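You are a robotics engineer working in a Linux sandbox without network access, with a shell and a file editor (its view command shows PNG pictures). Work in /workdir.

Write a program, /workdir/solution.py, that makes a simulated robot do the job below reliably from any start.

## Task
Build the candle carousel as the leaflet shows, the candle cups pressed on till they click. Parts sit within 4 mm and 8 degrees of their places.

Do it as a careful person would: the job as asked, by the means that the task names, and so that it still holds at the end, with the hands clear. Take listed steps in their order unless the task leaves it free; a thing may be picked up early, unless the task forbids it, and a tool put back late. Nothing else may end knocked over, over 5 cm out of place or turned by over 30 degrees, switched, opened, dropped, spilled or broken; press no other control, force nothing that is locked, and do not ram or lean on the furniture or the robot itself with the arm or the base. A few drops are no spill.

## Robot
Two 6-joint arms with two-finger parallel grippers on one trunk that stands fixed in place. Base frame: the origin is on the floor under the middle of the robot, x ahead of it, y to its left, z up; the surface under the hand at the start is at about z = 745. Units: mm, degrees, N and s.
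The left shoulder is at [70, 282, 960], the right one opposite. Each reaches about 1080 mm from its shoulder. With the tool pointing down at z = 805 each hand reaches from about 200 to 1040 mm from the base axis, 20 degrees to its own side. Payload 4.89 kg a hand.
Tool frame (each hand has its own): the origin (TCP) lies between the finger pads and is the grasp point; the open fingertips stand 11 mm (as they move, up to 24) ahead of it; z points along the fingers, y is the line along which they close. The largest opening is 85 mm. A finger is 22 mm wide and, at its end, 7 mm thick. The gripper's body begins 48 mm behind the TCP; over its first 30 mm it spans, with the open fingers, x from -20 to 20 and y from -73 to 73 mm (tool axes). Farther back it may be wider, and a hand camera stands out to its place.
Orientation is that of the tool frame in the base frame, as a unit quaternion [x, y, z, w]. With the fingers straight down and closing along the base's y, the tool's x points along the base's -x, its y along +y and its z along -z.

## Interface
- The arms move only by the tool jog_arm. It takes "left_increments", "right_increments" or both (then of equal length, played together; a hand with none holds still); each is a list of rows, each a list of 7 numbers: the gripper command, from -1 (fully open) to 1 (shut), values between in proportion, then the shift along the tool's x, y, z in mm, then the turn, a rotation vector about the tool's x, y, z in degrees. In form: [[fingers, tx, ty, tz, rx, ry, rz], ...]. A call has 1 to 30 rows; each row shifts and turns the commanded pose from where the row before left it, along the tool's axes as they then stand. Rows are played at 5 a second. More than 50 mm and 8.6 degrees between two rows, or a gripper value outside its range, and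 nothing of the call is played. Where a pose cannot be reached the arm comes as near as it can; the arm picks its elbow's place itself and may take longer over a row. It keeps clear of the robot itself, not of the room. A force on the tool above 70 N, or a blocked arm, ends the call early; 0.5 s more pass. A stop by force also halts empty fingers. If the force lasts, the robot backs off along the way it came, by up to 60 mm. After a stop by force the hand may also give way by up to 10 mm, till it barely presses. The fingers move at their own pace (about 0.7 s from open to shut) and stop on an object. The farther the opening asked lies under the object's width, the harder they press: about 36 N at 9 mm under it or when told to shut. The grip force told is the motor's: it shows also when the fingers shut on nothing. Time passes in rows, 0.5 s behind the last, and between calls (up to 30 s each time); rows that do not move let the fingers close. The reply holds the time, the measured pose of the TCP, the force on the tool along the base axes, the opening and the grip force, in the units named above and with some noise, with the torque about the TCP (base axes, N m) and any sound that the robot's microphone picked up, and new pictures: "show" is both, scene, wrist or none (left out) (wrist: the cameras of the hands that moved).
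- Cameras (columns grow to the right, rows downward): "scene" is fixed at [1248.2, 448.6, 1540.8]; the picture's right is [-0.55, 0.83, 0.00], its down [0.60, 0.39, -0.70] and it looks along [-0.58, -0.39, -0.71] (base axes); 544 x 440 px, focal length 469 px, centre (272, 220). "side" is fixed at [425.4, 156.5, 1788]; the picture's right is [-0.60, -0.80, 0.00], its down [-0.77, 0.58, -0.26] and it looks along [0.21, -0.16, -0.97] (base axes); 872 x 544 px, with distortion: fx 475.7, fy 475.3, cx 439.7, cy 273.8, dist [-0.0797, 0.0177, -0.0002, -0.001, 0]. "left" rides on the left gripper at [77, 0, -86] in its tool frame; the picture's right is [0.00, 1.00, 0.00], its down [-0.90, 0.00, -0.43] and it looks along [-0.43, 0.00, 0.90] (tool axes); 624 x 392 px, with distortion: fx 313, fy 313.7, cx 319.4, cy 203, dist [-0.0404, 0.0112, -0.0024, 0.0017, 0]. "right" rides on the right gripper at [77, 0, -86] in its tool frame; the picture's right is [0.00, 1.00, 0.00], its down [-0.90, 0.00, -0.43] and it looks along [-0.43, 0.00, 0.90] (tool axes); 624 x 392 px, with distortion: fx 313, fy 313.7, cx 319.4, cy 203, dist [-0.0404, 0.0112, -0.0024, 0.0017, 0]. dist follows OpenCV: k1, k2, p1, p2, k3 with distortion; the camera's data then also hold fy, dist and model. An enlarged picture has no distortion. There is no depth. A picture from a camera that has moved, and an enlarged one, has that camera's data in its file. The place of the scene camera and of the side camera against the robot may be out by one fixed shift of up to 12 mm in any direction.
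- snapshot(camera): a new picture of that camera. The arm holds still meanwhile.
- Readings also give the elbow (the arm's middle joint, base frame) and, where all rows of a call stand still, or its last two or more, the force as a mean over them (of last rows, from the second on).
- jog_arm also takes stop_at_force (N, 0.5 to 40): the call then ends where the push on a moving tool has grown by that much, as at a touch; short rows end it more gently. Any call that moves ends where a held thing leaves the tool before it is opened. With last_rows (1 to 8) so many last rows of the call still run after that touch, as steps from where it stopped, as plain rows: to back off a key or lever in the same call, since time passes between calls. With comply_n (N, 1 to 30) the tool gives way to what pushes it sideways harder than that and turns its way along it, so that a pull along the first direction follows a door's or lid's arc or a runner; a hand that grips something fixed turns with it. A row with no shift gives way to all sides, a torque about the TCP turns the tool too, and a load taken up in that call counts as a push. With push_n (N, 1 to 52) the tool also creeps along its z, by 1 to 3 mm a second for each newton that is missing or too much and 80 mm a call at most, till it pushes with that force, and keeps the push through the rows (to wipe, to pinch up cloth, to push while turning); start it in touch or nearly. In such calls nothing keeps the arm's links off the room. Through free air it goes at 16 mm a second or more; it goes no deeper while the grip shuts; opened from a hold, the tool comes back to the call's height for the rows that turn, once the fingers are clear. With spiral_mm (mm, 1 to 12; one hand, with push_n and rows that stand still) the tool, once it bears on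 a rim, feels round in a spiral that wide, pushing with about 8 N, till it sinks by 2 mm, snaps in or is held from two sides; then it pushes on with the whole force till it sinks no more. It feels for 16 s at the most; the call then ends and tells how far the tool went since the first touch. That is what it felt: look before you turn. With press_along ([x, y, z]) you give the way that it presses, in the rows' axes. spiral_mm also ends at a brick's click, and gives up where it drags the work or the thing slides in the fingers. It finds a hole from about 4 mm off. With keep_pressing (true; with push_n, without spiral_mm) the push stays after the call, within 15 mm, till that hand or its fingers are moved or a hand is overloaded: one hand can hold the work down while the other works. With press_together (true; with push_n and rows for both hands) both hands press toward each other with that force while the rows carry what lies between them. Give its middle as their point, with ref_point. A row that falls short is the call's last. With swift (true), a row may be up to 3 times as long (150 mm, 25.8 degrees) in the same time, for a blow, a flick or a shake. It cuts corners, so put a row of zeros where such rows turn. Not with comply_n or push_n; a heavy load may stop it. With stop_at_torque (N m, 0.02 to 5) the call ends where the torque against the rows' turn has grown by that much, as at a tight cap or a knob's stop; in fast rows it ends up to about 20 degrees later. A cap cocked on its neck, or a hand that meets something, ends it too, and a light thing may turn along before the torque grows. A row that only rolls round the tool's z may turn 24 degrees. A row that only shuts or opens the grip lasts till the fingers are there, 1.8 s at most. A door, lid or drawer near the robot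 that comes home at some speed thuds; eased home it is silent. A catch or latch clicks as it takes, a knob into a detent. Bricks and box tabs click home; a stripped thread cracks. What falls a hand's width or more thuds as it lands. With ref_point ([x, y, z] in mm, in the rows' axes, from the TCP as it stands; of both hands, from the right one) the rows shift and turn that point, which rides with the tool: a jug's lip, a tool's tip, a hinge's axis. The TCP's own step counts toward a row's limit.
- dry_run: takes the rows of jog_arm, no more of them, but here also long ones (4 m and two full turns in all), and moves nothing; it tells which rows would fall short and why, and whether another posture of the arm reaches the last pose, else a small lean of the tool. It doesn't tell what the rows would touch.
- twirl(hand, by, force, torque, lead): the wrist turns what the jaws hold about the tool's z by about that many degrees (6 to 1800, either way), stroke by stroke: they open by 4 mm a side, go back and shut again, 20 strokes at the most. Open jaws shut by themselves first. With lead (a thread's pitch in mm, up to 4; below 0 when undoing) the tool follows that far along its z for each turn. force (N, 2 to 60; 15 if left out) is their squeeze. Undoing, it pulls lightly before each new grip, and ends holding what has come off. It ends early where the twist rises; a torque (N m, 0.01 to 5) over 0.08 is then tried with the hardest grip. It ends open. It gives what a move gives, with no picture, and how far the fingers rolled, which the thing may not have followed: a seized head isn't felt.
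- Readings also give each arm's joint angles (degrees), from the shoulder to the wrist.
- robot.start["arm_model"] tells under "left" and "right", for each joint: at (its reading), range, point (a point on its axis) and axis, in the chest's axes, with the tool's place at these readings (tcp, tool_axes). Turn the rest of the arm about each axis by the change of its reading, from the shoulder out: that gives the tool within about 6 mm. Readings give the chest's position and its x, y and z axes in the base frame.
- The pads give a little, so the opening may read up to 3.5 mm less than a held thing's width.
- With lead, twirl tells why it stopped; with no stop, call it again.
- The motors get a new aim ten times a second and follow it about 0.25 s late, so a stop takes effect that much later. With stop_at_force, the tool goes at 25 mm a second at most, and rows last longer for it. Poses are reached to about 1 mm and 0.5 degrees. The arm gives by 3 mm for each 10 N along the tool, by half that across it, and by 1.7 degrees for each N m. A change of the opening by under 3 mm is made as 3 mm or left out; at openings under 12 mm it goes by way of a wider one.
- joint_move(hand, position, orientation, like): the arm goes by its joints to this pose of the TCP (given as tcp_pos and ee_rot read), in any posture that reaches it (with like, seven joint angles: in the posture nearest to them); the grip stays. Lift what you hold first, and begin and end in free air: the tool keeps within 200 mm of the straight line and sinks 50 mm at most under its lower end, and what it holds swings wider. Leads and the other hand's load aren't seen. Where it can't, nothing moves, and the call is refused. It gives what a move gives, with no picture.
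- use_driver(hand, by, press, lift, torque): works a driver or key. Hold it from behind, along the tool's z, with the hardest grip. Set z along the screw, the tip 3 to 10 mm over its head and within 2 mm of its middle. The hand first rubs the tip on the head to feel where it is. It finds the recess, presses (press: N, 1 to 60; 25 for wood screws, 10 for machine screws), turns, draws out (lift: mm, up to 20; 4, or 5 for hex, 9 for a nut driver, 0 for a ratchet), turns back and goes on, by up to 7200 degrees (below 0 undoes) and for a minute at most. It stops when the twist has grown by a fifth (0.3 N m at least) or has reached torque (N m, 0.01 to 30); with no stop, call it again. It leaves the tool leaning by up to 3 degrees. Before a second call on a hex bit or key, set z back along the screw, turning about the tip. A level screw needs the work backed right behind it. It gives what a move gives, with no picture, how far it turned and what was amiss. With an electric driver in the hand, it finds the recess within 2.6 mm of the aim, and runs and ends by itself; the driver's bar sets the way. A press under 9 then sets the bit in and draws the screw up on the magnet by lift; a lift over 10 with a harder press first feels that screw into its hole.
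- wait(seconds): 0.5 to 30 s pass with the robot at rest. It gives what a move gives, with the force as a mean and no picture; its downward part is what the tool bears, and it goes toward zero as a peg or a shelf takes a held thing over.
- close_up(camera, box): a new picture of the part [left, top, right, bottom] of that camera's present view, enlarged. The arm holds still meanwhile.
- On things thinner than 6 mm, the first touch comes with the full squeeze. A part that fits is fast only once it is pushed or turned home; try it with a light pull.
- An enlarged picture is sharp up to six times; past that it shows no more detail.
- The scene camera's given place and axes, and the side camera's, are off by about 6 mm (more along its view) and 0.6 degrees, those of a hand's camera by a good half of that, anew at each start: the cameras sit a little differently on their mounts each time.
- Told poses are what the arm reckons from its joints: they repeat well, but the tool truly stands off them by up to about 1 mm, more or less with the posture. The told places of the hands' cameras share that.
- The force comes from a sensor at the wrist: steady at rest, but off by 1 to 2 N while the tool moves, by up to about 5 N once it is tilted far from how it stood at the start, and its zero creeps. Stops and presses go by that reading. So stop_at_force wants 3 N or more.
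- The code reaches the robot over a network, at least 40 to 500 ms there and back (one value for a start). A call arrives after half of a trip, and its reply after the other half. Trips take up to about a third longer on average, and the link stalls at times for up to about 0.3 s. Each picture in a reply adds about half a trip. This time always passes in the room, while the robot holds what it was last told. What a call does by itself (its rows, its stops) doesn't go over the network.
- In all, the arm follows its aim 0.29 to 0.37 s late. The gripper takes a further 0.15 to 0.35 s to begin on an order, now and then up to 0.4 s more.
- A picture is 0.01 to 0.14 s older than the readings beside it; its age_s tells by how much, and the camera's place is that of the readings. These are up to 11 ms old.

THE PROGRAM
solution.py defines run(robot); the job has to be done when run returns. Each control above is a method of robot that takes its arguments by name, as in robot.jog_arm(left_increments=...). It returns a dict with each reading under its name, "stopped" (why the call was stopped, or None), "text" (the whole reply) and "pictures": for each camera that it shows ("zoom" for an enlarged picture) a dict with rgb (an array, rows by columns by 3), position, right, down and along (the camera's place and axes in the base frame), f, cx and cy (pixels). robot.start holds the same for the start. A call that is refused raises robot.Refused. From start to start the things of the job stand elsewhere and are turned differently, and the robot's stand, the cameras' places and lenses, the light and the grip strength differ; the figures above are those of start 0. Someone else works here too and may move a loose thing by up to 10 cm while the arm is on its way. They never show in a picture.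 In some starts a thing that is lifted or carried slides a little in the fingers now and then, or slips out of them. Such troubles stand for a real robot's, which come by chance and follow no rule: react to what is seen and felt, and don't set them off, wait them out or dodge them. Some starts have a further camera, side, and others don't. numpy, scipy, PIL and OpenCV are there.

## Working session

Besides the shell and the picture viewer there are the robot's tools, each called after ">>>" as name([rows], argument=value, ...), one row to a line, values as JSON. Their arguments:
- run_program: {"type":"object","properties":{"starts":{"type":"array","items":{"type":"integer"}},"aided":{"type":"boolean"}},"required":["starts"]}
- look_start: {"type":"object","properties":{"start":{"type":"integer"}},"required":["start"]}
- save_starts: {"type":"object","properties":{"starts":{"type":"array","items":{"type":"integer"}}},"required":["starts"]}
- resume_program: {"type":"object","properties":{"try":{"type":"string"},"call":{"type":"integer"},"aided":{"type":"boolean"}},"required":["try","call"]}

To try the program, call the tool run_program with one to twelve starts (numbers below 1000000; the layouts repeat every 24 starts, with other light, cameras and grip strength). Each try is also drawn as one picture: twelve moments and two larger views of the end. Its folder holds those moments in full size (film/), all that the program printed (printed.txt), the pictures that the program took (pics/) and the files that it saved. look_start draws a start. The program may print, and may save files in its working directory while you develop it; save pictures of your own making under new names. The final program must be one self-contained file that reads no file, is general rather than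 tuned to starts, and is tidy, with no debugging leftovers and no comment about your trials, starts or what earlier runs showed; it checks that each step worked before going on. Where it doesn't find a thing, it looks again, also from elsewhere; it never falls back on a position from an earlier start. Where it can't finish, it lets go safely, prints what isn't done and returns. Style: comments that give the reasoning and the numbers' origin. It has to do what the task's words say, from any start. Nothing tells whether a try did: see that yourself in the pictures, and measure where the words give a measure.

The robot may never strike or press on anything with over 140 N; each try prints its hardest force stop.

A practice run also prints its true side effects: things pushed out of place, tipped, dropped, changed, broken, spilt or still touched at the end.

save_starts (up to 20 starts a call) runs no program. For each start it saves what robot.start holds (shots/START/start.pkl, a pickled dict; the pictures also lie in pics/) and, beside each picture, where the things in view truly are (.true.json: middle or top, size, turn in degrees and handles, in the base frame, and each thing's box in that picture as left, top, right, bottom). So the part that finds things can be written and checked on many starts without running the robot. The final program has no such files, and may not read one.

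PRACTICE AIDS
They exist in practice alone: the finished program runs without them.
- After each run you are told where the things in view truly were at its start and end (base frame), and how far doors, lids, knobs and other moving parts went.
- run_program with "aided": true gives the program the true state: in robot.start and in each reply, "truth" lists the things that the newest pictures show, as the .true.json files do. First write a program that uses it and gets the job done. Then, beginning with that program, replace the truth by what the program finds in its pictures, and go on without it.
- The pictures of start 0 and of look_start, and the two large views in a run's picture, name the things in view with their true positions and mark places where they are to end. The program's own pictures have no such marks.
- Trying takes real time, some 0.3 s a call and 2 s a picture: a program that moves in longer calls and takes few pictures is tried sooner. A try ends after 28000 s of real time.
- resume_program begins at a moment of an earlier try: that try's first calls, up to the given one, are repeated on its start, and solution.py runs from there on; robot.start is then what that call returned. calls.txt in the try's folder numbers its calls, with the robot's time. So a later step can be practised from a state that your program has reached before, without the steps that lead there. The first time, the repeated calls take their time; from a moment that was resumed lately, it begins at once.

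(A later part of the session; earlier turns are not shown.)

```bash
cd /workdir; cat src/c_parts.py src/d_vision.py
```

```text
# ---------------------------------------------------------------------------------------------
# The kit, the workplace and the gripper. Sizes were measured in enlarged pictures. A part's
# origin is the middle of its underside, as it sits in the carousel, with z up.
# ---------------------------------------------------------------------------------------------

def peg(colour, radius, foot, top):
    return lathe(colour, [(0, foot), (radius, foot), (radius, top - 1), (radius - 1, top), (0, top)])


def tab(foot):
    """The flat peg that takes a vane: 7.5 x 4 mm, 12 high, tapered at the top."""
    return hull("wood", corners((-3.75, 3.75), (-2, 2), (foot, foot + 10))
                + corners((-2.9, 2.9), (-1.2, 1.2), [foot + 11.6]))


def make_vane():
    """A block with an upright slot, and a blade along x that is pitched by 28 degrees."""
    block = box("beige", (-7.55, 7.55), (-5.55, 5.55), (0, 15))
    mouths = []
    for z, normal, x, y in ((15, Z, 4.05, 2.1), (0, -Z, 4.8, 2.9)):  # The lower mouth has a lead-in.
        rim = np.array([(x, y, z), (-x, y, z), (-x, -y, z), (x, -y, z)])
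        mouths += [edge_rows(along(a, b, 1.0), unit(b - a), normal, normal, 1)
                   for a, b in zip(rim, np.roll(rim, 1, 0))]
    block = Shape(block.solids, block.coats, np.vstack([block.edges, *mouths]), block.skin, block.paint)
    outline = [(7.55, 5.2), (53.9, 17), (56.8, 16.7), (59.3, 15.1), (63.2, 8.9), (65.2, 2.9)]
    blade = hull("beige", [p for x, y in outline for p in corners([x], (-y, y), (-0.85, 0.85))])
    return block + blade.placed(shift(8 * Z) @ turn(X, 28))


PIN_CIRCLE, PEG_CIRCLE, TAB_CIRCLE = 74.0, 33.0, 37.0
BASE_TOP, BUSH_TOP, COLLAR_TOP = 17.9, 39.8, 27.3
SOCKET = [(2.6, 1.4), (4, 0)]  # The chamfered mouth of the hole that goes over a 5 mm peg.

BASE = join([
    lathe("brown", [(0, 0), (93, 0), (93, 10.7), (88, 13.4), (88, BASE_TOP), (0, BASE_TOP)], 3),
    lathe("brass", [(0, BASE_TOP), (8.95, BASE_TOP), (8.95, 38.8), (7.95, BUSH_TOP), (4.1, BUSH_TOP),
                    (2.7, 38.4), (2.7, BASE_TOP)]),
    around(peg("brass", 2.92, BASE_TOP, 23.8), PIN_CIRCLE, 3)])

SHAPES = {
    "cup": lathe("brass", [(3, 1.4), (4.4, 0), (12.45, 0), (12.45, 4.9), (10.5, 7.05), (10.5, 21), (8.7, 21),
                           (7.25, 19.3), (7.25, 9), (0, 9)]),
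    "spindle": lathe("steel", [(0, 0), (1.5, 0), (2.5, 1.5), (2.5, 137), (1, 140), (0, 140)])
    + lathe("brass", [(2.5, 24.2), (7.95, 24.2), (7.95, COLLAR_TOP), (2.5, COLLAR_TOP)]),
    "turntable": lathe("white", [*SOCKET, (46, 0), (46.9, 1), (46.9, 5), (45.9, 6), (9, 6), (9, 23), (8, 24),
                                 (2.6, 24), (2.6, 2)], 2) + around(peg("wood", 2.4, 6, 14.9), PEG_CIRCLE, 3),
    "tree": lathe("wood", [*SOCKET, (8.5, 0), (8.5, 12), (0, 12)])
    + lathe("green", [(8.5, 12), (10.9, 12), (10.9, 20), (8, 24.3), (9.7, 24.9), (5.2, 34.1), (7.1, 34.9),
                      (0.55, 49), (0, 49)]),
    "candle": lathe("red", [(0, 0), (5.9, 0), (6.95, 1.1), (6.95, 45.9), (2.95, 54.9), (0.8, 56), (0, 56)])
    + lathe("white", [(0, 56), (0.8, 56), (0.8, 61.8), (0, 61.8)]),
    "hub": join([lathe("brown", [*SOCKET, (45, 0), (45.85, 0.9), (45.85, 5), (44.9, 6), (9.9, 6), (9.9, 23.5),
                                 (9.4, 24), (2.4, 24)], 2),
                 peg("brass", 2.4, 24, 32), around(tab(6), TAB_CIRCLE, 6)]),
    "vane": make_vane(),
    "finial": lathe("brass", [*SOCKET, (8.3, 0), (9, 0.7), (9, 11), (4.65, 14.1), (7.25, 19.2), (0.55, 32), (0, 32)]),
}

KIT = {"cup": 3, "spindle": 1, "turntable": 1, "tree": 3, "candle": 3, "hub": 1, "vane": 6, "finial": 1}
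PEG_PERIOD = {"turntable": 120, "hub": 60}

RING = lathe("wood", [(7.3, 0), (14.2, 0), (14.2, 10), (8.3, 10), (7.3, 9), (7.3, 0)])
STAND = box("wood", (-9, 9), (-8, 8), (0, 10)) + tab(10)
HOLDER = lathe("wood", [(0, 0), (9.5, 0), (9.5, 18), (4, 18), (4, 0)])

# The workplace, in the frame of the cutting mat: the origin is the middle of its top, x points away
# from the robot. The empty stands and rings are fixed to the mat; the table stands between two walls.
MAT_THICKNESS = 9.0
TABLE_HEIGHT = 745.0
BASE_ON_MAT = shift([20, 0, 0])
MAT = box("teal", (-150, 150), (-420, 420), (-MAT_THICKNESS, 0), 6)
FIXTURES = ([(RING, shift([-35, y, 0])) for y in (135, 185, 235)]
            + [(STAND, shift([45, side * y, 0])) for side in (-1, 1) for y in (150, 220, 290)]
            + [(HOLDER, shift([-25, -135, 0]))])
TABLE = box("white", (-195, 700), (-590, 570), (-50, -MAT_THICKNESS), 100)
WALLS = join([box("white", (-1500, 900), (-900, -582), (-800, 1200), 200),
              box("white", (-420, 900), (558, 900), (-800, 1200), 200),
              box("white", (-1500, -420), (650, 900), (-800, 1200), 200)])


def fingertip(opening):
    """How far the fingertips stand ahead of the TCP; they swing on links 57.2 mm long."""
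    return -33 + np.sqrt(57.2 ** 2 - (opening / 2 - 5.5) ** 2)


PAD = box("black", (-11, 11), (0, 7.5), (-38, 0), 3)
FINGER = join([PAD, hull("black", corners((-7.5, 7.5), [7.5], (-2, -38)) + corners((-7.5, 7.5), [14], (-6, -38)), 3)])
PALM = join([box("black", (-19.5, 19.5), (-42, 42), (-100, -48), 6),
             lathe("black", [(0, -200), (40, -200), (40, -95), (0, -95)], 8),
             box("black", (66, 98), (-16, 16), (-119, -82), 6),  # the camera
             box("black", (35, 70), (-10, 10), (-122, -95), 6),  # its stalk
             box("black", (-57, -28), (-22, 22), (-123, -84), 6)])


@functools.lru_cache(None)
def fingers(opening):
    """Both fingers with their links, in the tool's frame."""
    y, z = opening / 2, fingertip(opening)
    links = [(y, z - 38), (y + 17, z - 35), (y + 33, z - 44), (y + 33, z - 52),
             (65 + opening / 12, -68 - opening / 4), (58, -80 - opening / 6), (8, -60)]
    side = FINGER.placed(shift([0, y, z])) + hull("black", [(x, *p) for p in links for x in (-19.5, 19.5)], 4)
    return side + side.placed(turn(Z, 180))


@functools.lru_cache(None)
def gripper(opening):
    return fingers(opening) + PALM


# ---------------------------------------------------------------------------------------------
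# Pictures, and fitting a shape to the edges in them.
# ---------------------------------------------------------------------------------------------

def sample(image, uv):
    """The image at any array of (column, row) places; zero outside."""
    flat = uv.reshape(-1, 2).astype(np.float32)
    count = len(flat)
    flat = np.vstack([flat, np.zeros((256 - count % 256, 2), np.float32)]).reshape(-1, 256, 2)
    values = cv2.remap(image, flat, None, cv2.INTER_LINEAR)
    return values.reshape(-1, *image.shape[2:])[:count].reshape(*uv.shape[:-1], *image.shape[2:])


TONES = np.array([(1 / 3, 1 / 3, 1 / 3), (1, -1, 0), (0, -1, 1)])
BLACK = 12  # added to each colour, so that the grain in dark places doesn't count as hue


def tones(rgb):
    """Lightness, red against green and blue against green, as logarithms: shade changes only the first."""
    return cv2.transform(np.log(rgb.astype(np.float32) + BLACK), TONES)


def hidden(points, eye, blockers):
    """Which points have one of these shapes, each at its pose, between them and the eye."""
    rays = unit(points - eye)
    covered = np.zeros(len(points), bool)
    for shape, t in blockers:
        middle = move(t, shape.middle) - eye
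        near = ~covered & (middle @ middle - (rays @ middle) ** 2 < (shape.radius + 1) ** 2)
        if near.any():
            back = inv(t)
            covered[near] = shape.hides(move(back, points[near]), move(back, eye), 0.5)
    return covered


class View:
    """An enlarged (so undistorted) picture. The camera's pose has x to the right, y down and z ahead."""

    def __init__(self, picture, mount=np.eye(4)):
        axes = np.column_stack([picture["right"], picture["down"], picture["along"]])
        self.told = pose(Rotation.from_matrix(axes).as_matrix(), picture["position"])
        self.camera = self.told @ mount
        self.f, self.centre = picture["f"], np.array([picture["cx"], picture["cy"]])
        self.rgb = picture["rgb"]
        self.size = np.array(self.rgb.shape[1::-1])
        self.tool, self.blockers = None, []  # for a hand camera: the tool's pose, and the fingers with their load
        self.tint = np.zeros(3)  # the mat's tones, as this camera gives them

    @property
    def eye(self):
        return self.camera[:3, 3]

    def project(self, points):
        q = (points - self.eye) @ self.camera[:3, :3]
        return self.centre + self.f * q[..., :2] / np.maximum(q[..., 2:], 1e-3)

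    def rays(self, uv):
        xy = (uv - self.centre) / self.f
        return np.concatenate([xy, np.ones_like(xy[..., :1])], -1) @ self.camera[:3, :3].T

    def at_height(self, uv, z):
        rays = self.rays(np.asarray(uv, float))
        return self.eye + rays * ((z - self.eye[2]) / rays[..., 2:])

    def scale(self, point):
        """Pixels for each mm at that point."""
        return self.f / max(np.dot(point - self.eye, self.camera[:3, 2]), 1.0)

    def sees(self, points, blockers=()):
        """Which points lie in the picture with nothing known in front of them."""
        uv = self.project(points)
        seen = np.all((uv > 2) & (uv < self.size - 3), 1)
        seen[seen] = ~hidden(points[seen], self.eye, [*self.blockers, *blockers])
        return seen

    @functools.lru_cache(16)
    def slope(self, level):
        """The tones' gradients by column and by row, at a blur of about 2 ** level pixels.

        Lightness counts for less than hue, which plays down shadows and the mat's grid. A step
        of 1 in a tone gives a peak of about 1 at every level. Each colour's change is taken against
        its mean round about, as true logarithms would shift a blurred edge toward its dark side.
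        """
        image = self.rgb.astype(np.float32)
        for _ in range(level):
            image = cv2.pyrDown(image)
        image, mean = cv2.GaussianBlur(image, (0, 0), 1), cv2.GaussianBlur(image, (0, 0), 6) + BLACK
        mix = TONES * [[0.8], [1.2], [1.2]]
        return [cv2.transform(cv2.Sobel(image, -1, dx, 1 - dx, scale=0.42) / mean, mix) for dx in (1, 0)]

    def edge_strength(self, uv, normals, level):
        """From 0 to 1: how clear an edge runs across these normals at these places."""
        gx, gy = (sample(g, uv / 2 ** level) for g in self.slope(level))
        nx, ny = normals[..., :1], normals[..., 1:]
        strength = np.maximum(norm(gx * nx + gy * ny) - 1.2 * norm(gy * nx - gx * ny), 0)
        return strength / (strength + 0.1)


def visible_edges(shape, t, view, blockers=()):
    """The edges that a view shows of a shape at pose t, as rows (point, tangent), and their weights."""
    eye = move(inv(t), view.eye)
    points, tangents, weights = shape.showing(eye)
    index = np.flatnonzero(view.sees(move(t, points), blockers))
    index = index[::len(index) // 800 + 1]
    index = index[~shape.hides(points[index], eye)]
    return np.c_[points, tangents][index], weights[index]


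def match_edges(edges, t, view, reach):
    """Looks up to `reach` mm to both sides of each edge for the nearest clear edge in the picture.

    Gives the points, the direction in space in which each was looked for, how far off the edge
    was found (mm) and how clear it is (0 to 1).
    """
    points, tangents = move(t, edges[:, :3]), edges[:, 3:6] @ t[:3, :3].T
    across = unit(np.cross(points - view.eye, tangents))
    uv = view.project(points)
    run = unit(view.project(points + 0.1 * tangents) - uv)
    normals = run[:, ::-1] * [1, -1]
    rate = np.sum((view.project(points + across) - uv) * normals, 1)
    normals, rate = normals * np.sign(rate)[:, None], np.abs(rate) + 1e-6
    span = max(reach * np.median(rate), 3.0)
    level = int(np.clip(np.log2(span / 6), 0, 3))
    steps = np.linspace(-span, span, 25)
    strength = view.edge_strength(uv[:, None] + steps[:, None] * normals[:, None], normals[:, None], level)
    before, here, after = strength[:, :-2], strength[:, 1:-1], strength[:, 2:]
    merit = np.where((here >= before) & (here > after), here, 0) * np.exp(-2 * (steps[1:-1] / span) ** 2)
    rows, best = np.arange(len(uv)), merit.argmax(1)
    a, b, c = before[rows, best], here[rows, best], after[rows, best]
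    found = steps[best + 1] + span / 12 * np.clip(0.5 * (c - a) / np.maximum(2 * b - a - c, 1e-6), -0.5, 0.5)
    return points, across, found / rate, np.where(merit[rows, best] > 0, b, 0)


def edge_terms(edges, weights, t, view, reach, pivot):
    """One view's normal equations for a shift of the shape and a turn about the pivot.

    The errors of neighbouring edge points go together, so a view counts as 25 separate
    measurements at most, each good to 0.15 mm or 0.7 pixels, or less in the coarse rounds.
    """
    if len(edges) < 6:
        return np.zeros((6, 6)), np.zeros(6)
    points, across, miss, clear = match_edges(edges, t, view, reach)
    noise = max(0.15, 0.7 / view.scale(pivot))
    w = weights * clear ** 2 / (1 + (miss / max(reach / 3, noise)) ** 2)
    w *= min(25 / weights.sum(), 0.3) / max(noise, reach / 8) ** 2
    rows = np.c_[across, np.cross(points - pivot, across)]
    return rows.T @ (rows * w[:, None]), rows.T @ (w * miss)


def belief(shifts, turns, axes=np.eye(4)):
    """The information matrix of a pose that is known to so many mm along, and degrees about, some axes."""
    rot = np.kron(np.eye(2), axes[:3, :3])
    spread = np.r_[np.broadcast_to(shifts, 3), np.radians(np.broadcast_to(turns, 3))]
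    return rot @ np.diag(spread ** -2.0) @ rot.T


def fit(shape, guess, views, prior, reach=3.0, blockers=(), pivot=None, start=None):
    """The pose that lays a shape's edges on those in the views; prior tells how sure the guess is."""
    pivot = shape.middle if pivot is None else pivot
    t = guess if start is None else start
    while True:
        showing = [visible_edges(shape, t, view, blockers) for view in views]
        for _ in range(3):
            point = move(t, pivot)
            info, pull = prior.copy(), prior @ offset(guess, t, pivot)
            for view, (edges, weights) in zip(views, showing):
                h, g = edge_terms(edges, weights, t, view, reach, point)
                info, pull = info + h, pull + g
            t = nudged(t, np.linalg.solve(info, pull), point)
        if reach < 0.7:
            return t
        reach *= 0.6


def support(shape, t, views, blockers=(), slack=0.5):
    """From 0 to 1: how much of a shape's visible edges the views confirm, to within `slack` mm."""
    total = confirmed = 0.0
    for view in views:
        edges, weights = visible_edges(shape, t, view, blockers)
        if len(edges) >= 6:
            within = max(slack, 1.2 / view.scale(move(t, shape.middle)))
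            _, _, miss, clear = match_edges(edges, t, view, 2 * within)
            confirmed += np.sum(weights * np.minimum(clear / 0.6, 1) * np.exp(-(miss / within) ** 4))
            total += weights.sum()
    return confirmed / max(total, 10.0)
```

```bash
cd /workdir; cat src/e_arm.py src/f_room.py
```

```text
# ---------------------------------------------------------------------------------------------
# One arm with its gripper and camera.
# ---------------------------------------------------------------------------------------------

BALL = 60.0  # the radius of the balls that stand for the arm's links: that of the forearm's housings


class Kinematics:
    """One arm's joint angles for tool poses, in closed form, from the robot's own arm model.

    The arm swings about an upright axis; shoulder, elbow and first wrist joint work in one
    upright plane; the last two wrist axes cross in the wrist's centre. Only the posture that the
    arm starts in (elbow up, wrist not flipped) is used.
    """

    def __init__(self, model, chest):
        joints = [0, 1, 3, 4, 5, 6]
        self.at = np.array(model["at"])[joints]
        self.limits = np.array(model["range"])[joints]
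        p = move(chest, np.array(model["point"])[joints])
        a = np.array(model["axis"])[joints] @ chest[:3, :3].T
        tool = chest @ pose(np.array(model["tool_axes"]).T, model["tcp"])
        wrist = p[5] + np.dot(p[4] - p[5], a[5]) * a[5]
        self.shoulder = np.array([p[0, 0], p[0, 1], p[1, 2]])
        self.hand = norm(tool[:3, 3] - wrist)
        self.aside = np.dot(wrist - p[0], a[1])
        self.upper = norm(np.cross(p[2] - p[1], a[1]))
        self.fore = norm(np.cross(p[3] - p[2], a[1]))
        self.link = abs(np.dot(wrist - p[3], a[4]))
        self.signs = np.array([np.sign(a[0, 2]), 1, 1, 1, np.sign(np.dot(a[4], np.cross(a[1], Z))),
                               -np.sign(np.dot(a[5], tool[:3, 2]))])
        self.zero = np.zeros(6)
        self.zero = self.at - self.solve(tool[None])[0][0]

    def solve(self, tools):
        """Joint angles (nan where out of reach) and the centres of balls that cover forearm and wrist."""
        z, x = tools[:, :3, 2], tools[:, :3, 0]
        wrist = tools[:, :3, 3] - self.hand * z
        v = wrist - self.shoulder
        v[norm(v[:, :2]) < 260] = np.nan  # Nearer than this, the arm has to swing too fast to follow.
        with np.errstate(invalid="ignore"):
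            azimuth = heading(v) - np.degrees(np.arcsin(self.aside / norm(v[:, :2])))
            out, side = ring(1, azimuth), ring(1, azimuth + 90)
            link = unit(np.cross(z, side))
            joint = wrist - self.link * link
            r, h = np.sum((joint - self.shoulder) * out, 1), joint[:, 2] - self.shoulder[2]
            bend = np.arccos((r * r + h * h - self.upper ** 2 - self.fore ** 2) / (2 * self.upper * self.fore))
        lean = np.arctan2(r, h) - np.arctan2(self.fore * np.sin(bend), self.upper + self.fore * np.cos(bend))
        pitch = np.arctan2(link[:, 2], np.sum(link * out, 1))
        yaw = np.arcsin(np.clip(np.sum(z * side, 1), -1, 1))
        roll = np.arctan2(np.sum(np.cross(link, x) * z, 1), -np.sum(link * x, 1))
        q = np.column_stack([azimuth, np.degrees([lean, bend, lean + bend + pitch, yaw, roll]).T])
        q = q * self.signs + self.zero
        q[:, 5] = wrap(q[:, 5])
        # The forearm runs 127 mm to one side of the wrist, and so 7 mm short of the shoulder's plane.
        outer = -np.sign(self.aside) * side
        elbow = self.shoulder + self.upper * (np.sin(lean)[:, None] * out + np.cos(lean)[:, None] * Z) - 7 * outer
        balls = [elbow + k * (joint + 127 * outer - elbow) for k in np.linspace(0, 1, 9)]
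        balls += [joint + 65 * outer, joint, wrist - 50 * link, wrist]
        return q, np.stack(balls, 1)

    def usable(self, q):
        """Inside the joints' ranges, with the elbow not quite stretched and the wrist not folded."""
        with np.errstate(invalid="ignore"):
            return (np.all((q > self.limits[:, 0] + 3) & (q < self.limits[:, 1] - 3), 1) & (q[:, 2] > 12)
                    & (q[:, 3] > 5) & (np.abs(q[:, 4] - 90) < 72))

    def glide(self, a, b):
        """A straight move in small steps, without a. The last joint turns evenly, so it stays in its range."""
        first, last = self.solve(np.array([a, b]))[0][:, 5]
        turning = abs(last - first) + angle_between(a[:3, 2], b[:3, 2])
        run = b[:3, 3] - a[:3, 3]
        count = int(np.ceil(max(norm(run) / 13, np.nan_to_num(turning) / 3.5, 1)))
        parts = np.arange(1, count + 1) / count
        path = np.array([pose((swing(a[:3, 2], a[:3, 2] + k * (b[:3, 2] - a[:3, 2])) @ a)[:3, :3], a[:3, 3] + k * run)
                         for k in parts])
        rolls = self.signs[5] * (self.solve(path)[0][:, 5] - first - parts * (last - first))
        return [t @ turn(Z, roll) for t, roll in zip(path, np.nan_to_num(rolls))]


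DOWN = pose(np.diag([-1.0, 1.0, -1.0]))  # fingers down, the camera on the robot's side
# The hand camera in the tool's frame, as the robot's description gives it.
CAMERA = pose(np.column_stack([Y, np.cross(unit([-0.431, 0, 0.902]), Y), unit([-0.431, 0, 0.902])]), [77, 0, -86])


def between(a, b, step=40.0, angle=8.0):
    """The poses of a straight, evenly turning move from a to b, without a."""
    spin = rotvec(b[:3, :3] @ a[:3, :3].T)
    run = b[:3, 3] - a[:3, 3]
    n = int(max(1, np.ceil(norm(run) / step), np.ceil(np.degrees(norm(spin)) / angle)))
    return [pose(cv2.Rodrigues(spin * k / n)[0] @ a[:3, :3], a[:3, 3] + run * k / n) for k in range(1, n + 1)]


def thinned(start, path, stride):
    """As few of a path's poses as keep each row within `stride` mm and 8.3 degrees (the robot allows 50 and 8.6)."""
    rows = [start]
    for here, ahead in zip(path, path[1:]):
        step = offset(ahead, rows[-1])
        if norm(step[:3]) > stride or np.degrees(norm(step[3:])) > 8.3:
            rows += between(rows[-1], here, stride, 8.3)
    return rows[1:] + between(rows[-1], path[-1], stride, 8.3)


def leaning(azimuth, tilt, yaw):
    """The tool pointing down, turned by `yaw` and then tipped by `tilt` toward a compass direction."""
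    return turn(ring(1, azimuth - 90), tilt) @ turn(Z, yaw) @ DOWN


def zoom_box(camera, lens, points, margin=1.15):
    """The part of a camera's picture that holds these points; at least a sixth, which is still sharp."""
    q = move(inv(camera), points)
    uv = [lens["cx"], lens["cy"]] + lens["f"] * q[:, :2] / np.maximum(q[:, 2:], 1)
    size = np.array(lens["rgb"].shape[1::-1], float)
    low, high = np.clip(uv.min(0), 0, size), np.clip(uv.max(0), 0, size)
    half = size / 2 * np.clip(np.max(margin * (high - low) / size), 1 / 6, 1)
    middle = np.clip((low + high) / 2, half, size - half)
    return [int(round(v)) for v in (*(middle - half), *(middle + half))]


class Setback(Exception):
    """Something went otherwise than planned. near: where a part may have gone astray."""

    def __init__(self, text, near=None):
        super().__init__(text)
        self.near = near


class Arm:
    def __init__(self, robot, name):
        self.robot, self.name = robot, name
        start = robot.start
        chest = pose(np.array(start["chest axes"]).T, start["chest position"])
        self.kin = Kinematics(start["arm_model"][name], chest)
        self.lens = start["pictures"][name]
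        self.mount = np.eye(4)  # how the camera truly sits, against how it is told to
        self.bias = np.zeros(3)  # added to this arm's told places, so that both arms agree on where things are
        self.tint = np.zeros(3)
        self.read(start)
        self.aim, self.doubt = self.at, np.ones(2)
        self.asked = self.opening
        self.held = None  # the thing in the fingers, and its pose in the tool's frame
        self.grasp = None  # the grasp that it was taken with
        self.narrowest = 0.0  # Shut farther than this, the fingers no longer have that grasp.
        self.rest = self.at  # where the tool waits while the other arm is at work
        self.balked = []  # tool poses that it has failed to get to
        self.berth = 0.0  # further room to leave round the links, once they have met something
        self.way_out = None  # while the hand is in among things: the pose in free air that it can go straight to

    def read(self, reply):
        def value(key):
            return np.array(reply[f"{self.name}_{key}"], float)
        self.at = pose(Rotation.from_quat(value("ee_rot")).as_matrix(), value("tcp_pos") + self.bias)
        self.force = value("force")
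        self.opening = float(value("grip_width"))
        self.stopped = reply.get("stopped")
        self.text = reply.get("text", "")

    def jog(self, path, opening=None, **options):
        """Plays a list of tool poses, one to a row. Tells whether the tool got to the end."""
        if opening is not None:
            self.asked = opening
        grip = float(np.clip(1 - self.asked / 42.5, -1, 1))
        for first in range(0, len(path), 30):
            poses = [self.aim, *path[first:first + 30]]
            steps = [inv(a) @ b for a, b in zip(poses, poses[1:])]
            rows = [[grip, *s[:3, 3].tolist(), *np.degrees(rotvec(s)).tolist()] for s in steps]
            self.read(self.robot.jog_arm(**{f"{self.name}_increments": rows}, **options))
            self.track(poses[0], poses[-1])
            if self.held and ("left the tool" in self.text or self.opening < self.narrowest):
                self.slipped()
            if self.stopped and "blocked" in self.text:
                self.berth += 10
                raise Setback(f"the {self.name} arm has met something")
            if self.stopped or norm(offset(self.at, poses[-1])[:3]) > 8:
                return False
        return True

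    def slipped(self):
        """Finds out whether the load has gone, or has only twisted in the fingers and needs a new grasp."""
        held, self.held = self.held, None
        self.grip(0)
        if self.opening < 1:
            raise Setback(f"a {held[0].kind} has slipped out of the fingers", self.at[:3, 3])
        self.held, self.narrowest, held[0].regrasp = held, 1.0, True
        raise Setback(f"a {held[0].kind} has twisted in the fingers")

    def track(self, begun, sent):
        """Keeps the pose that the robot is commanded to, from which the next rows count.

        The arm settles up to 0.5 mm and 0.25 degrees off that pose, so each reading is only
        averaged in. After a touch the robot keeps to the rows' line; after any other stop it starts
        anew from the measured pose.
        """
        run = sent[:3, 3] - begun[:3, 3]
        if self.stopped and "row's line" in self.text:
            sent = shift(np.dot(self.at[:3, 3] - sent[:3, 3], unit(run)) * unit(run)) @ sent
            self.doubt[1] += np.degrees(norm(offset(sent, begun)[3:])) ** 2  # The turn was cut short too.
        elif self.stopped or "out of reach" in self.text:
            self.aim, self.doubt = self.at, np.array([0.3, 0.3])
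            return
        # Variances in units of a reading's own. A doubt about the axes grows into one about the place.
        self.doubt += [0.05 + self.doubt[1] * (norm(run) / 100) ** 2, 0.02]
        gain = self.doubt / (self.doubt + 1)
        self.aim, self.doubt = nudged(sent, offset(self.at, sent) * np.repeat(gain, 3), sent[:3, 3]), gain

    def go(self, goal, step=40.0, **options):
        return self.jog(between(self.aim, goal, step), **options)

    def creep(self, goal, force=8.0, step=5.0):
        """A slow move that ends at a touch. Tells whether the tool got to the goal."""
        return self.go(goal, step, stop_at_force=force)

    def withdraw(self):
        """Leaves a tight place the way that was found to be free."""
        goal, self.way_out = self.way_out, None
        if goal is not None and not (self.creep(goal, 15) or self.creep(goal, 25)):
            self.way_out = goal
            raise Setback("the hand is caught on its way out")

    def grip(self, opening):
        """Opens or shuts the fingers and waits for them."""
        self.jog([self.aim] * 3, opening)

    def shyness(self, tools):
        """The cost of going for poses that are much like failed ones. After three failures they are given up."""
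        failures = np.zeros(len(tools))
        for t in self.balked:
            failures += norm(move_each(tools, PALM.corners) - move(t, PALM.corners)).max(1) < 60
        return np.where(failures < 3, failures ** 2, np.inf)

    def camera(self, tool):
        return tool @ CAMERA @ self.mount

    def look(self, points=None):
        """A picture of these points, or of all that the camera sees."""
        width, height = self.lens["rgb"].shape[1::-1]
        area = [0, 0, width, height] if points is None else zoom_box(self.camera(self.at), self.lens, points)
        picture = self.robot.close_up(camera=self.name, box=area)["pictures"]["zoom"]
        view = View({**picture, "position": picture["position"] + self.bias}, self.mount)
        view.tool = view.told @ inv(CAMERA)  # told with more digits than the tool's own reading
        view.tint = self.tint
        view.blockers = [(fingers(round(self.opening)), view.tool)]
        if self.held:
            view.blockers.append((self.held[0].shape, view.tool @ self.held[1]))
        return view


# ---------------------------------------------------------------------------------------------
# What is where, and how an arm gets about between it.
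# ---------------------------------------------------------------------------------------------

MARGIN = 10.0  # free space round the hand on its travels; it cuts corners a little
TIGHTEST = 1.5  # the least gap on slow moves: places are known to about 1 mm
GROUND_GRACE = 1.5  # A fingertip that brushes the mat upsets nothing, so gaps to the ground count as this much wider.


class Thing:
    """A part or a fixture. A part in the carousel has a parent, and rides with it."""

    def __init__(self, kind, shape, t):
        self.kind, self.shape, self.pose = kind, shape, t
        self.parent = self.seat = None
        self.tries = 0
        self.regrasp = False  # whether, once in a hand, it is to be put down again for a better grasp

    @property
    def centre(self):
        return move(self.pose, self.shape.middle)

    def outline(self, margin=0.0):
        """A few points round the thing, for a camera to aim at."""
        points = self.shape.corners[::len(self.shape.corners) // 40 + 1]
        return move(self.pose, points + margin * unit(points - self.shape.middle))

    def touches(self, other):
        """A loose part counts from 5 mm off, as it does no harm to brush it in passing."""
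        gap = 5 if other.kind in KIT and not other.parent else 2
        return self.shape.nearest(move(inv(self.pose) @ other.pose, other.shape.points)[None], gap)[0] < gap

    def rides_on(self, other):
        return self.parent is not None and (self.parent is other or self.parent.rides_on(other))


class Room:
    def __init__(self, arms, mat):
        self.arms = arms
        self.base = Thing("base", BASE, mat @ BASE_ON_MAT)
        self.parts = [self.base]  # and the parts that are known, but for one in a hand
        self.ghosts = []  # parts that were not found where they had been
        # Until they have been looked at, the leaflet may be anywhere behind the mat, and the 140 mm spindle anywhere.
        self.leaflet = box("white", (160, 600), (-500, 500), (-10, 330), 100).placed(mat)
        self.clutter = 160.0
        self.lay_out(mat)

    def lay_out(self, mat):
        self.mat = mat
        self.fixtures = [Thing("fixture", shape, mat @ t) for shape, t in FIXTURES]
        self.ground = (MAT + TABLE).placed(mat)
        self.walls = WALLS.placed(mat)

    def things(self, *but):
        return [thing for thing in self.fixtures + self.parts if thing not in but]

    def blockers(self, *but):
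        return [(thing.shape, thing.pose) for thing in self.things(*but)]

    def strike(self, part):
        """Takes a part as missing. It may only have been overlooked, so travel still goes round its place."""
        self.parts.remove(part)
        self.ghosts.append(part)

    def set_pose(self, thing, t):
        change = t @ inv(thing.pose)
        for other in self.parts:
            if other is thing or other.rides_on(thing):
                other.pose = change @ other.pose

    def floor(self, points):
        """The height of the base, the mat or the table under each point."""
        local = move(inv(self.mat), points)
        on_mat = np.all(np.abs(local[..., :2]) <= MAT.high[:2], -1)
        return self.mat[2, 3] - MAT_THICKNESS * ~on_mat + BASE_TOP * (self.from_axis(points) < 86)

    def from_edge(self, points):
        """How far these points lie behind the table's front edge."""
        return move(inv(self.mat), points)[..., 0] - TABLE.low[0]

    def from_axis(self, points):
        """How far these points lie from the carousel's axis."""
        return norm((points - self.base.centre)[..., :2])

    def exposure(self, points):
        """From 0 to about 1, the harm of a fall from these points: off the table, or into the carousel."""
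        scatter = 90 + 0.5 * (points[..., 2] - self.mat[2, 3])
        return (np.maximum(1 - self.from_edge(points) / scatter, 0)
                + 0.35 * np.clip((150 - self.from_axis(points)) / 60, 0, 1))

    def elbow_room(self, arm, tools):
        """Quick test of many tool poses: the free space between the arm's links and walls, table and leaflet."""
        q, balls = arm.kin.solve(tools)
        good = arm.kin.usable(q)
        gaps = np.full(len(tools), -99.0)
        found = [shape.nearest(balls[good], 2 * BALL) for shape in (self.walls, self.ground, self.leaflet)]
        gaps[good] = np.min(found, 0) - BALL - arm.berth
        return gaps

    def above_clutter(self, tools, opening, held=None):
        """Whether hand and load pass over any loose part, even one that has been moved since it was seen."""
        points = gripper(round(opening)).corners
        if held:
            points = np.vstack([points, move(held[1], held[0].shape.corners)])
        return (points @ tools[:, 2, :3].T + tools[:, 2, 3]).min(0) >= self.mat[2, 3] + self.clutter

    def gaps(self, arm, tools, opening, held=None, things=None, touching=()):
        """The free space round arm, hand and load at each tool pose, up to 15 mm; -99 if out of reach.

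        things: on a slow move, what to keep clear of. The load may then touch the leaflet and those in `touching`.
        """
        cap = 15.0
        gaps = self.elbow_room(arm, tools)
        good = gaps > -99
        if not good.any():
            return gaps
        tools = tools[good]
        hand = gripper(round(opening))
        outline = move_each(tools, np.vstack([hand.points[::3], hand.corners]))
        balls = arm.kin.solve(tools)[1]
        found = [gaps[good], self.ground.nearest(outline, cap) + GROUND_GRACE]
        found += [shape.nearest(outline, cap) for shape in (self.walls, self.leaflet)]
        if held and things is None:
            found.append(self.leaflet.nearest(move_each(tools @ held[1], held[0].shape.corners), cap) + MARGIN / 2)
        for other in self.arms:
            if other is not arm:  # Even if it is out now, it will have drawn back by then.
                theirs = np.vstack([other.kin.solve(other.rest[None])[1][0], move(other.rest, hand.corners)])
                mine = np.concatenate([balls, move_each(tools, hand.corners)], 1)
                found.append(norm(mine[:, :, None] - theirs).min((1, 2)) - 2 * BALL - MARGIN)
        back = inv(tools)
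        for thing in self.things() + self.ghosts if things is None else things:
            size, centre = thing.shape.radius + cap, thing.centre
            if norm(balls - centre).min() < size + BALL:
                found.append(thing.shape.nearest(move(inv(thing.pose), balls), cap + BALL) - BALL)
            bodies = [(hand, back)]
            if held and thing not in touching:
                bodies.append((held[0].shape, inv(held[1]) @ back))
            for body, frames in bodies:
                near = body.nearest(move_each(frames, centre[None]), size) < size
                if near.any():
                    found.append(np.full(len(tools), cap))
                    found[-1][near] = body.nearest(move_each(frames[near] @ thing.pose, thing.shape.points), cap)
        gaps[good] = np.min(found, 0)
        return gaps

    def shaft(self, arm, tool, way, opening, things, held=None, touching=(), least=TIGHTEST):
        """The straight move from a tool pose into free air, and the tightest gap on it (-99 if under `least`)."""
        moves = np.r_[0, 3, 6, np.arange(10, 220, 10)][:, None] * way
        tools = np.array([shift(m) @ tool for m in moves])
        high = self.above_clutter(tools, opening, held)
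        tightest, further = np.inf, [*touching, *self.ghosts]  # Only the end has to be clear of these too.
        for first, last in ((0, 4), (4, 11), (11, 17), (17, len(moves))):
            for k, gap in enumerate(self.gaps(arm, tools[first:last], opening, held, things, touching), first):
                tightest = min(tightest, gap)
                if tightest < least:
                    return moves[k], -99.0
                if high[k] and gap >= MARGIN and self.gaps(arm, tools[k:k + 1], opening, held, further)[0] >= MARGIN:
                    return moves[k], tightest
        return moves[-1], -99.0

    def free_leg(self, arm, a, b):
        """Rows for a straight move through free air, or None. Near a low or tight end, the way may be so too."""
        path = np.array([a, *arm.kin.glide(a, b)])
        low = ~self.above_clutter(path, arm.opening, arm.held)
        if np.any(low & (norm(path[:, :2, 3] - a[:2, 3]) > 30) & (norm(path[:, :2, 3] - b[:2, 3]) > 30)):
            return None
        for measure in (lambda: self.elbow_room(arm, path), lambda: self.gaps(arm, path, arm.opening, arm.held)):
            gaps = measure()
            rising, sinking = (np.cumprod(g < MARGIN - 1).astype(bool) & (g >= max(g[0], -20) - 1)
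                               for g in (gaps, gaps[::-1]))
            if not np.all(((gaps >= MARGIN - 1) | rising | sinking[::-1])[2:]):
                return None
        return thinned(a, list(path[1:]), 30 if arm.held else 45)

    def route(self, arm, goal):
        """Rows that take the tool through free air to the goal, as directly as may be; None if there is no way.

        A detour has a corner near each end: higher up, drawn toward the shoulder, or farther from the walls.
        """
        def detours(t):
            back = unit((arm.kin.shoulder - t[:3, 3]) * [1, 1, 0])
            inward = -self.mat[:3, 1] * np.sign(move(inv(self.mat), t[:3, 3])[1])
            lifts = max(arm.aim[2, 3], goal[2, 3]) - t[2, 3] + np.array([0, 30, 70, 120, 180, 260])
            moves = np.array(corners([0, *lifts], (0, 60, 200), (0, 60, 140))) @ [Z, back, inward]
            vias = np.array([shift(m) @ t for m in np.unique(moves, axis=0)])
            vias = vias[self.above_clutter(vias, arm.opening, arm.held) & (self.elbow_room(arm, vias) > MARGIN)]
            return vias[self.gaps(arm, vias, arm.opening, arm.held) >= MARGIN]

        if self.gaps(arm, goal[None], arm.opening, arm.held)[0] < 0:
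            return None
        direct = self.free_leg(arm, arm.aim, goal)
        if direct:
            return direct
        firsts, lasts = detours(arm.aim), detours(goal)
        a, b = firsts[:, None, :3, 3], lasts[None, :, :3, 3]
        lengths = norm(a - arm.aim[:3, 3]) + norm(b - a) + norm(goal[:3, 3] - b)
        if arm.held:
            lengths += 300 * (self.exposure(a) + self.exposure(b))
        first_leg = functools.lru_cache(None)(lambda i: self.free_leg(arm, arm.aim, firsts[i]))
        last_leg = functools.lru_cache(None)(lambda k: self.free_leg(arm, lasts[k], goal))
        for _ in range(150):
            if not np.isfinite(lengths).any():
                break
            i, k = np.unravel_index(lengths.argmin(), lengths.shape)
            if not first_leg(i):
                lengths[i] = np.inf
            elif not last_leg(k):
                lengths[:, k] = np.inf
            elif middle := self.free_leg(arm, firsts[i], lasts[k]):
                return first_leg(i) + middle + last_leg(k)
            else:  # Ways close to a blocked one are likely to be blocked too.
                lengths += 50 * (norm(a - a[i]) < 50) + 50 * (norm(b - b[:, k]) < 50)
                lengths[i, k] = np.inf
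        return None

    def outlooks(self, arm, points, turns, count, but=(), distances=(150, 190, 240, 300, 380)):
        """Up to `count` tool poses from which the hand camera sees these points well, from different sides.

        turns: the tool's orientations to choose from, the favourite first.
        but: the things that the points belong to.
        """
        centre, points = (points.min(0) + points.max(0)) / 2, points[::len(points) // 100 + 1]
        lens, camera = arm.lens, CAMERA @ arm.mount
        rays = unit(corners(np.linspace(-0.6, 0.6, 5), np.linspace(-0.45, 0.45, 5), [1]))
        spots = move(camera, np.concatenate([d * rays for d in distances]))
        tools = np.array([pose(r[:3, :3], centre - r[:3, :3] @ spot) for r in turns for spot in spots])
        merit = -np.repeat(np.minimum(np.arange(len(turns)), 1) * 0.5, len(spots)) - arm.shyness(tools)
        if arm.held:
            merit -= 2.5 * self.exposure(tools[:, :3, 3])
        good = self.above_clutter(tools, arm.opening, arm.held) & (self.elbow_room(arm, tools) > MARGIN)
        tools, merit = tools[good], merit[good]
        if not len(tools):
            return []
        local = move_each(inv(tools), points).reshape(-1, 3)
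        q = move(inv(camera), local)
        seen = np.all(np.abs(q[:, :2]) < q[:, 2:] * np.array(lens["rgb"].shape[1::-1]) * 0.46 / lens["f"], 1)
        load = [(arm.held[0].shape, arm.held[1])] if arm.held else []
        for shape, t in [(fingers(round(arm.opening)), np.eye(4)), *load]:
            seen[seen] = ~shape.hides(move(inv(t), local[seen]), move(inv(t), camera[:3, 3]), 2)
        eyes = (tools @ camera)[:, :3, 3]
        seen = seen.reshape(len(tools), -1)
        merit += 2 * seen.mean(1) - norm(eyes - centre) / 400
        merit[seen.mean(1) < 0.4] = -np.inf
        chosen, checked, blockers = [], np.zeros(len(tools), bool), self.blockers(*but)
        while len(chosen) < count and np.isfinite(merit).any():
            angles = [angle_between(eyes - centre, eyes[k] - centre) for k in chosen]
            apart = np.min([np.full(len(eyes), 35.0), *angles], 0)
            merit[apart < 10] = -np.inf
            order = [k for k in np.argsort(-merit - apart / 35) if np.isfinite(merit[k])]
            if order and checked[order[0]]:
                chosen.append(order[0])
                continue
            some = [k for k in order if not checked[k]][:8]  # The slow tests are run on the best few alone.
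            checked[some] = True
            for k, gap in zip(some, self.gaps(arm, tools[some], arm.opening, arm.held)):
                merit[k] -= np.inf if gap < MARGIN else 2 * np.mean(seen[k] & hidden(points, eyes[k], blockers))
        return [tools[k] for k in chosen]
```

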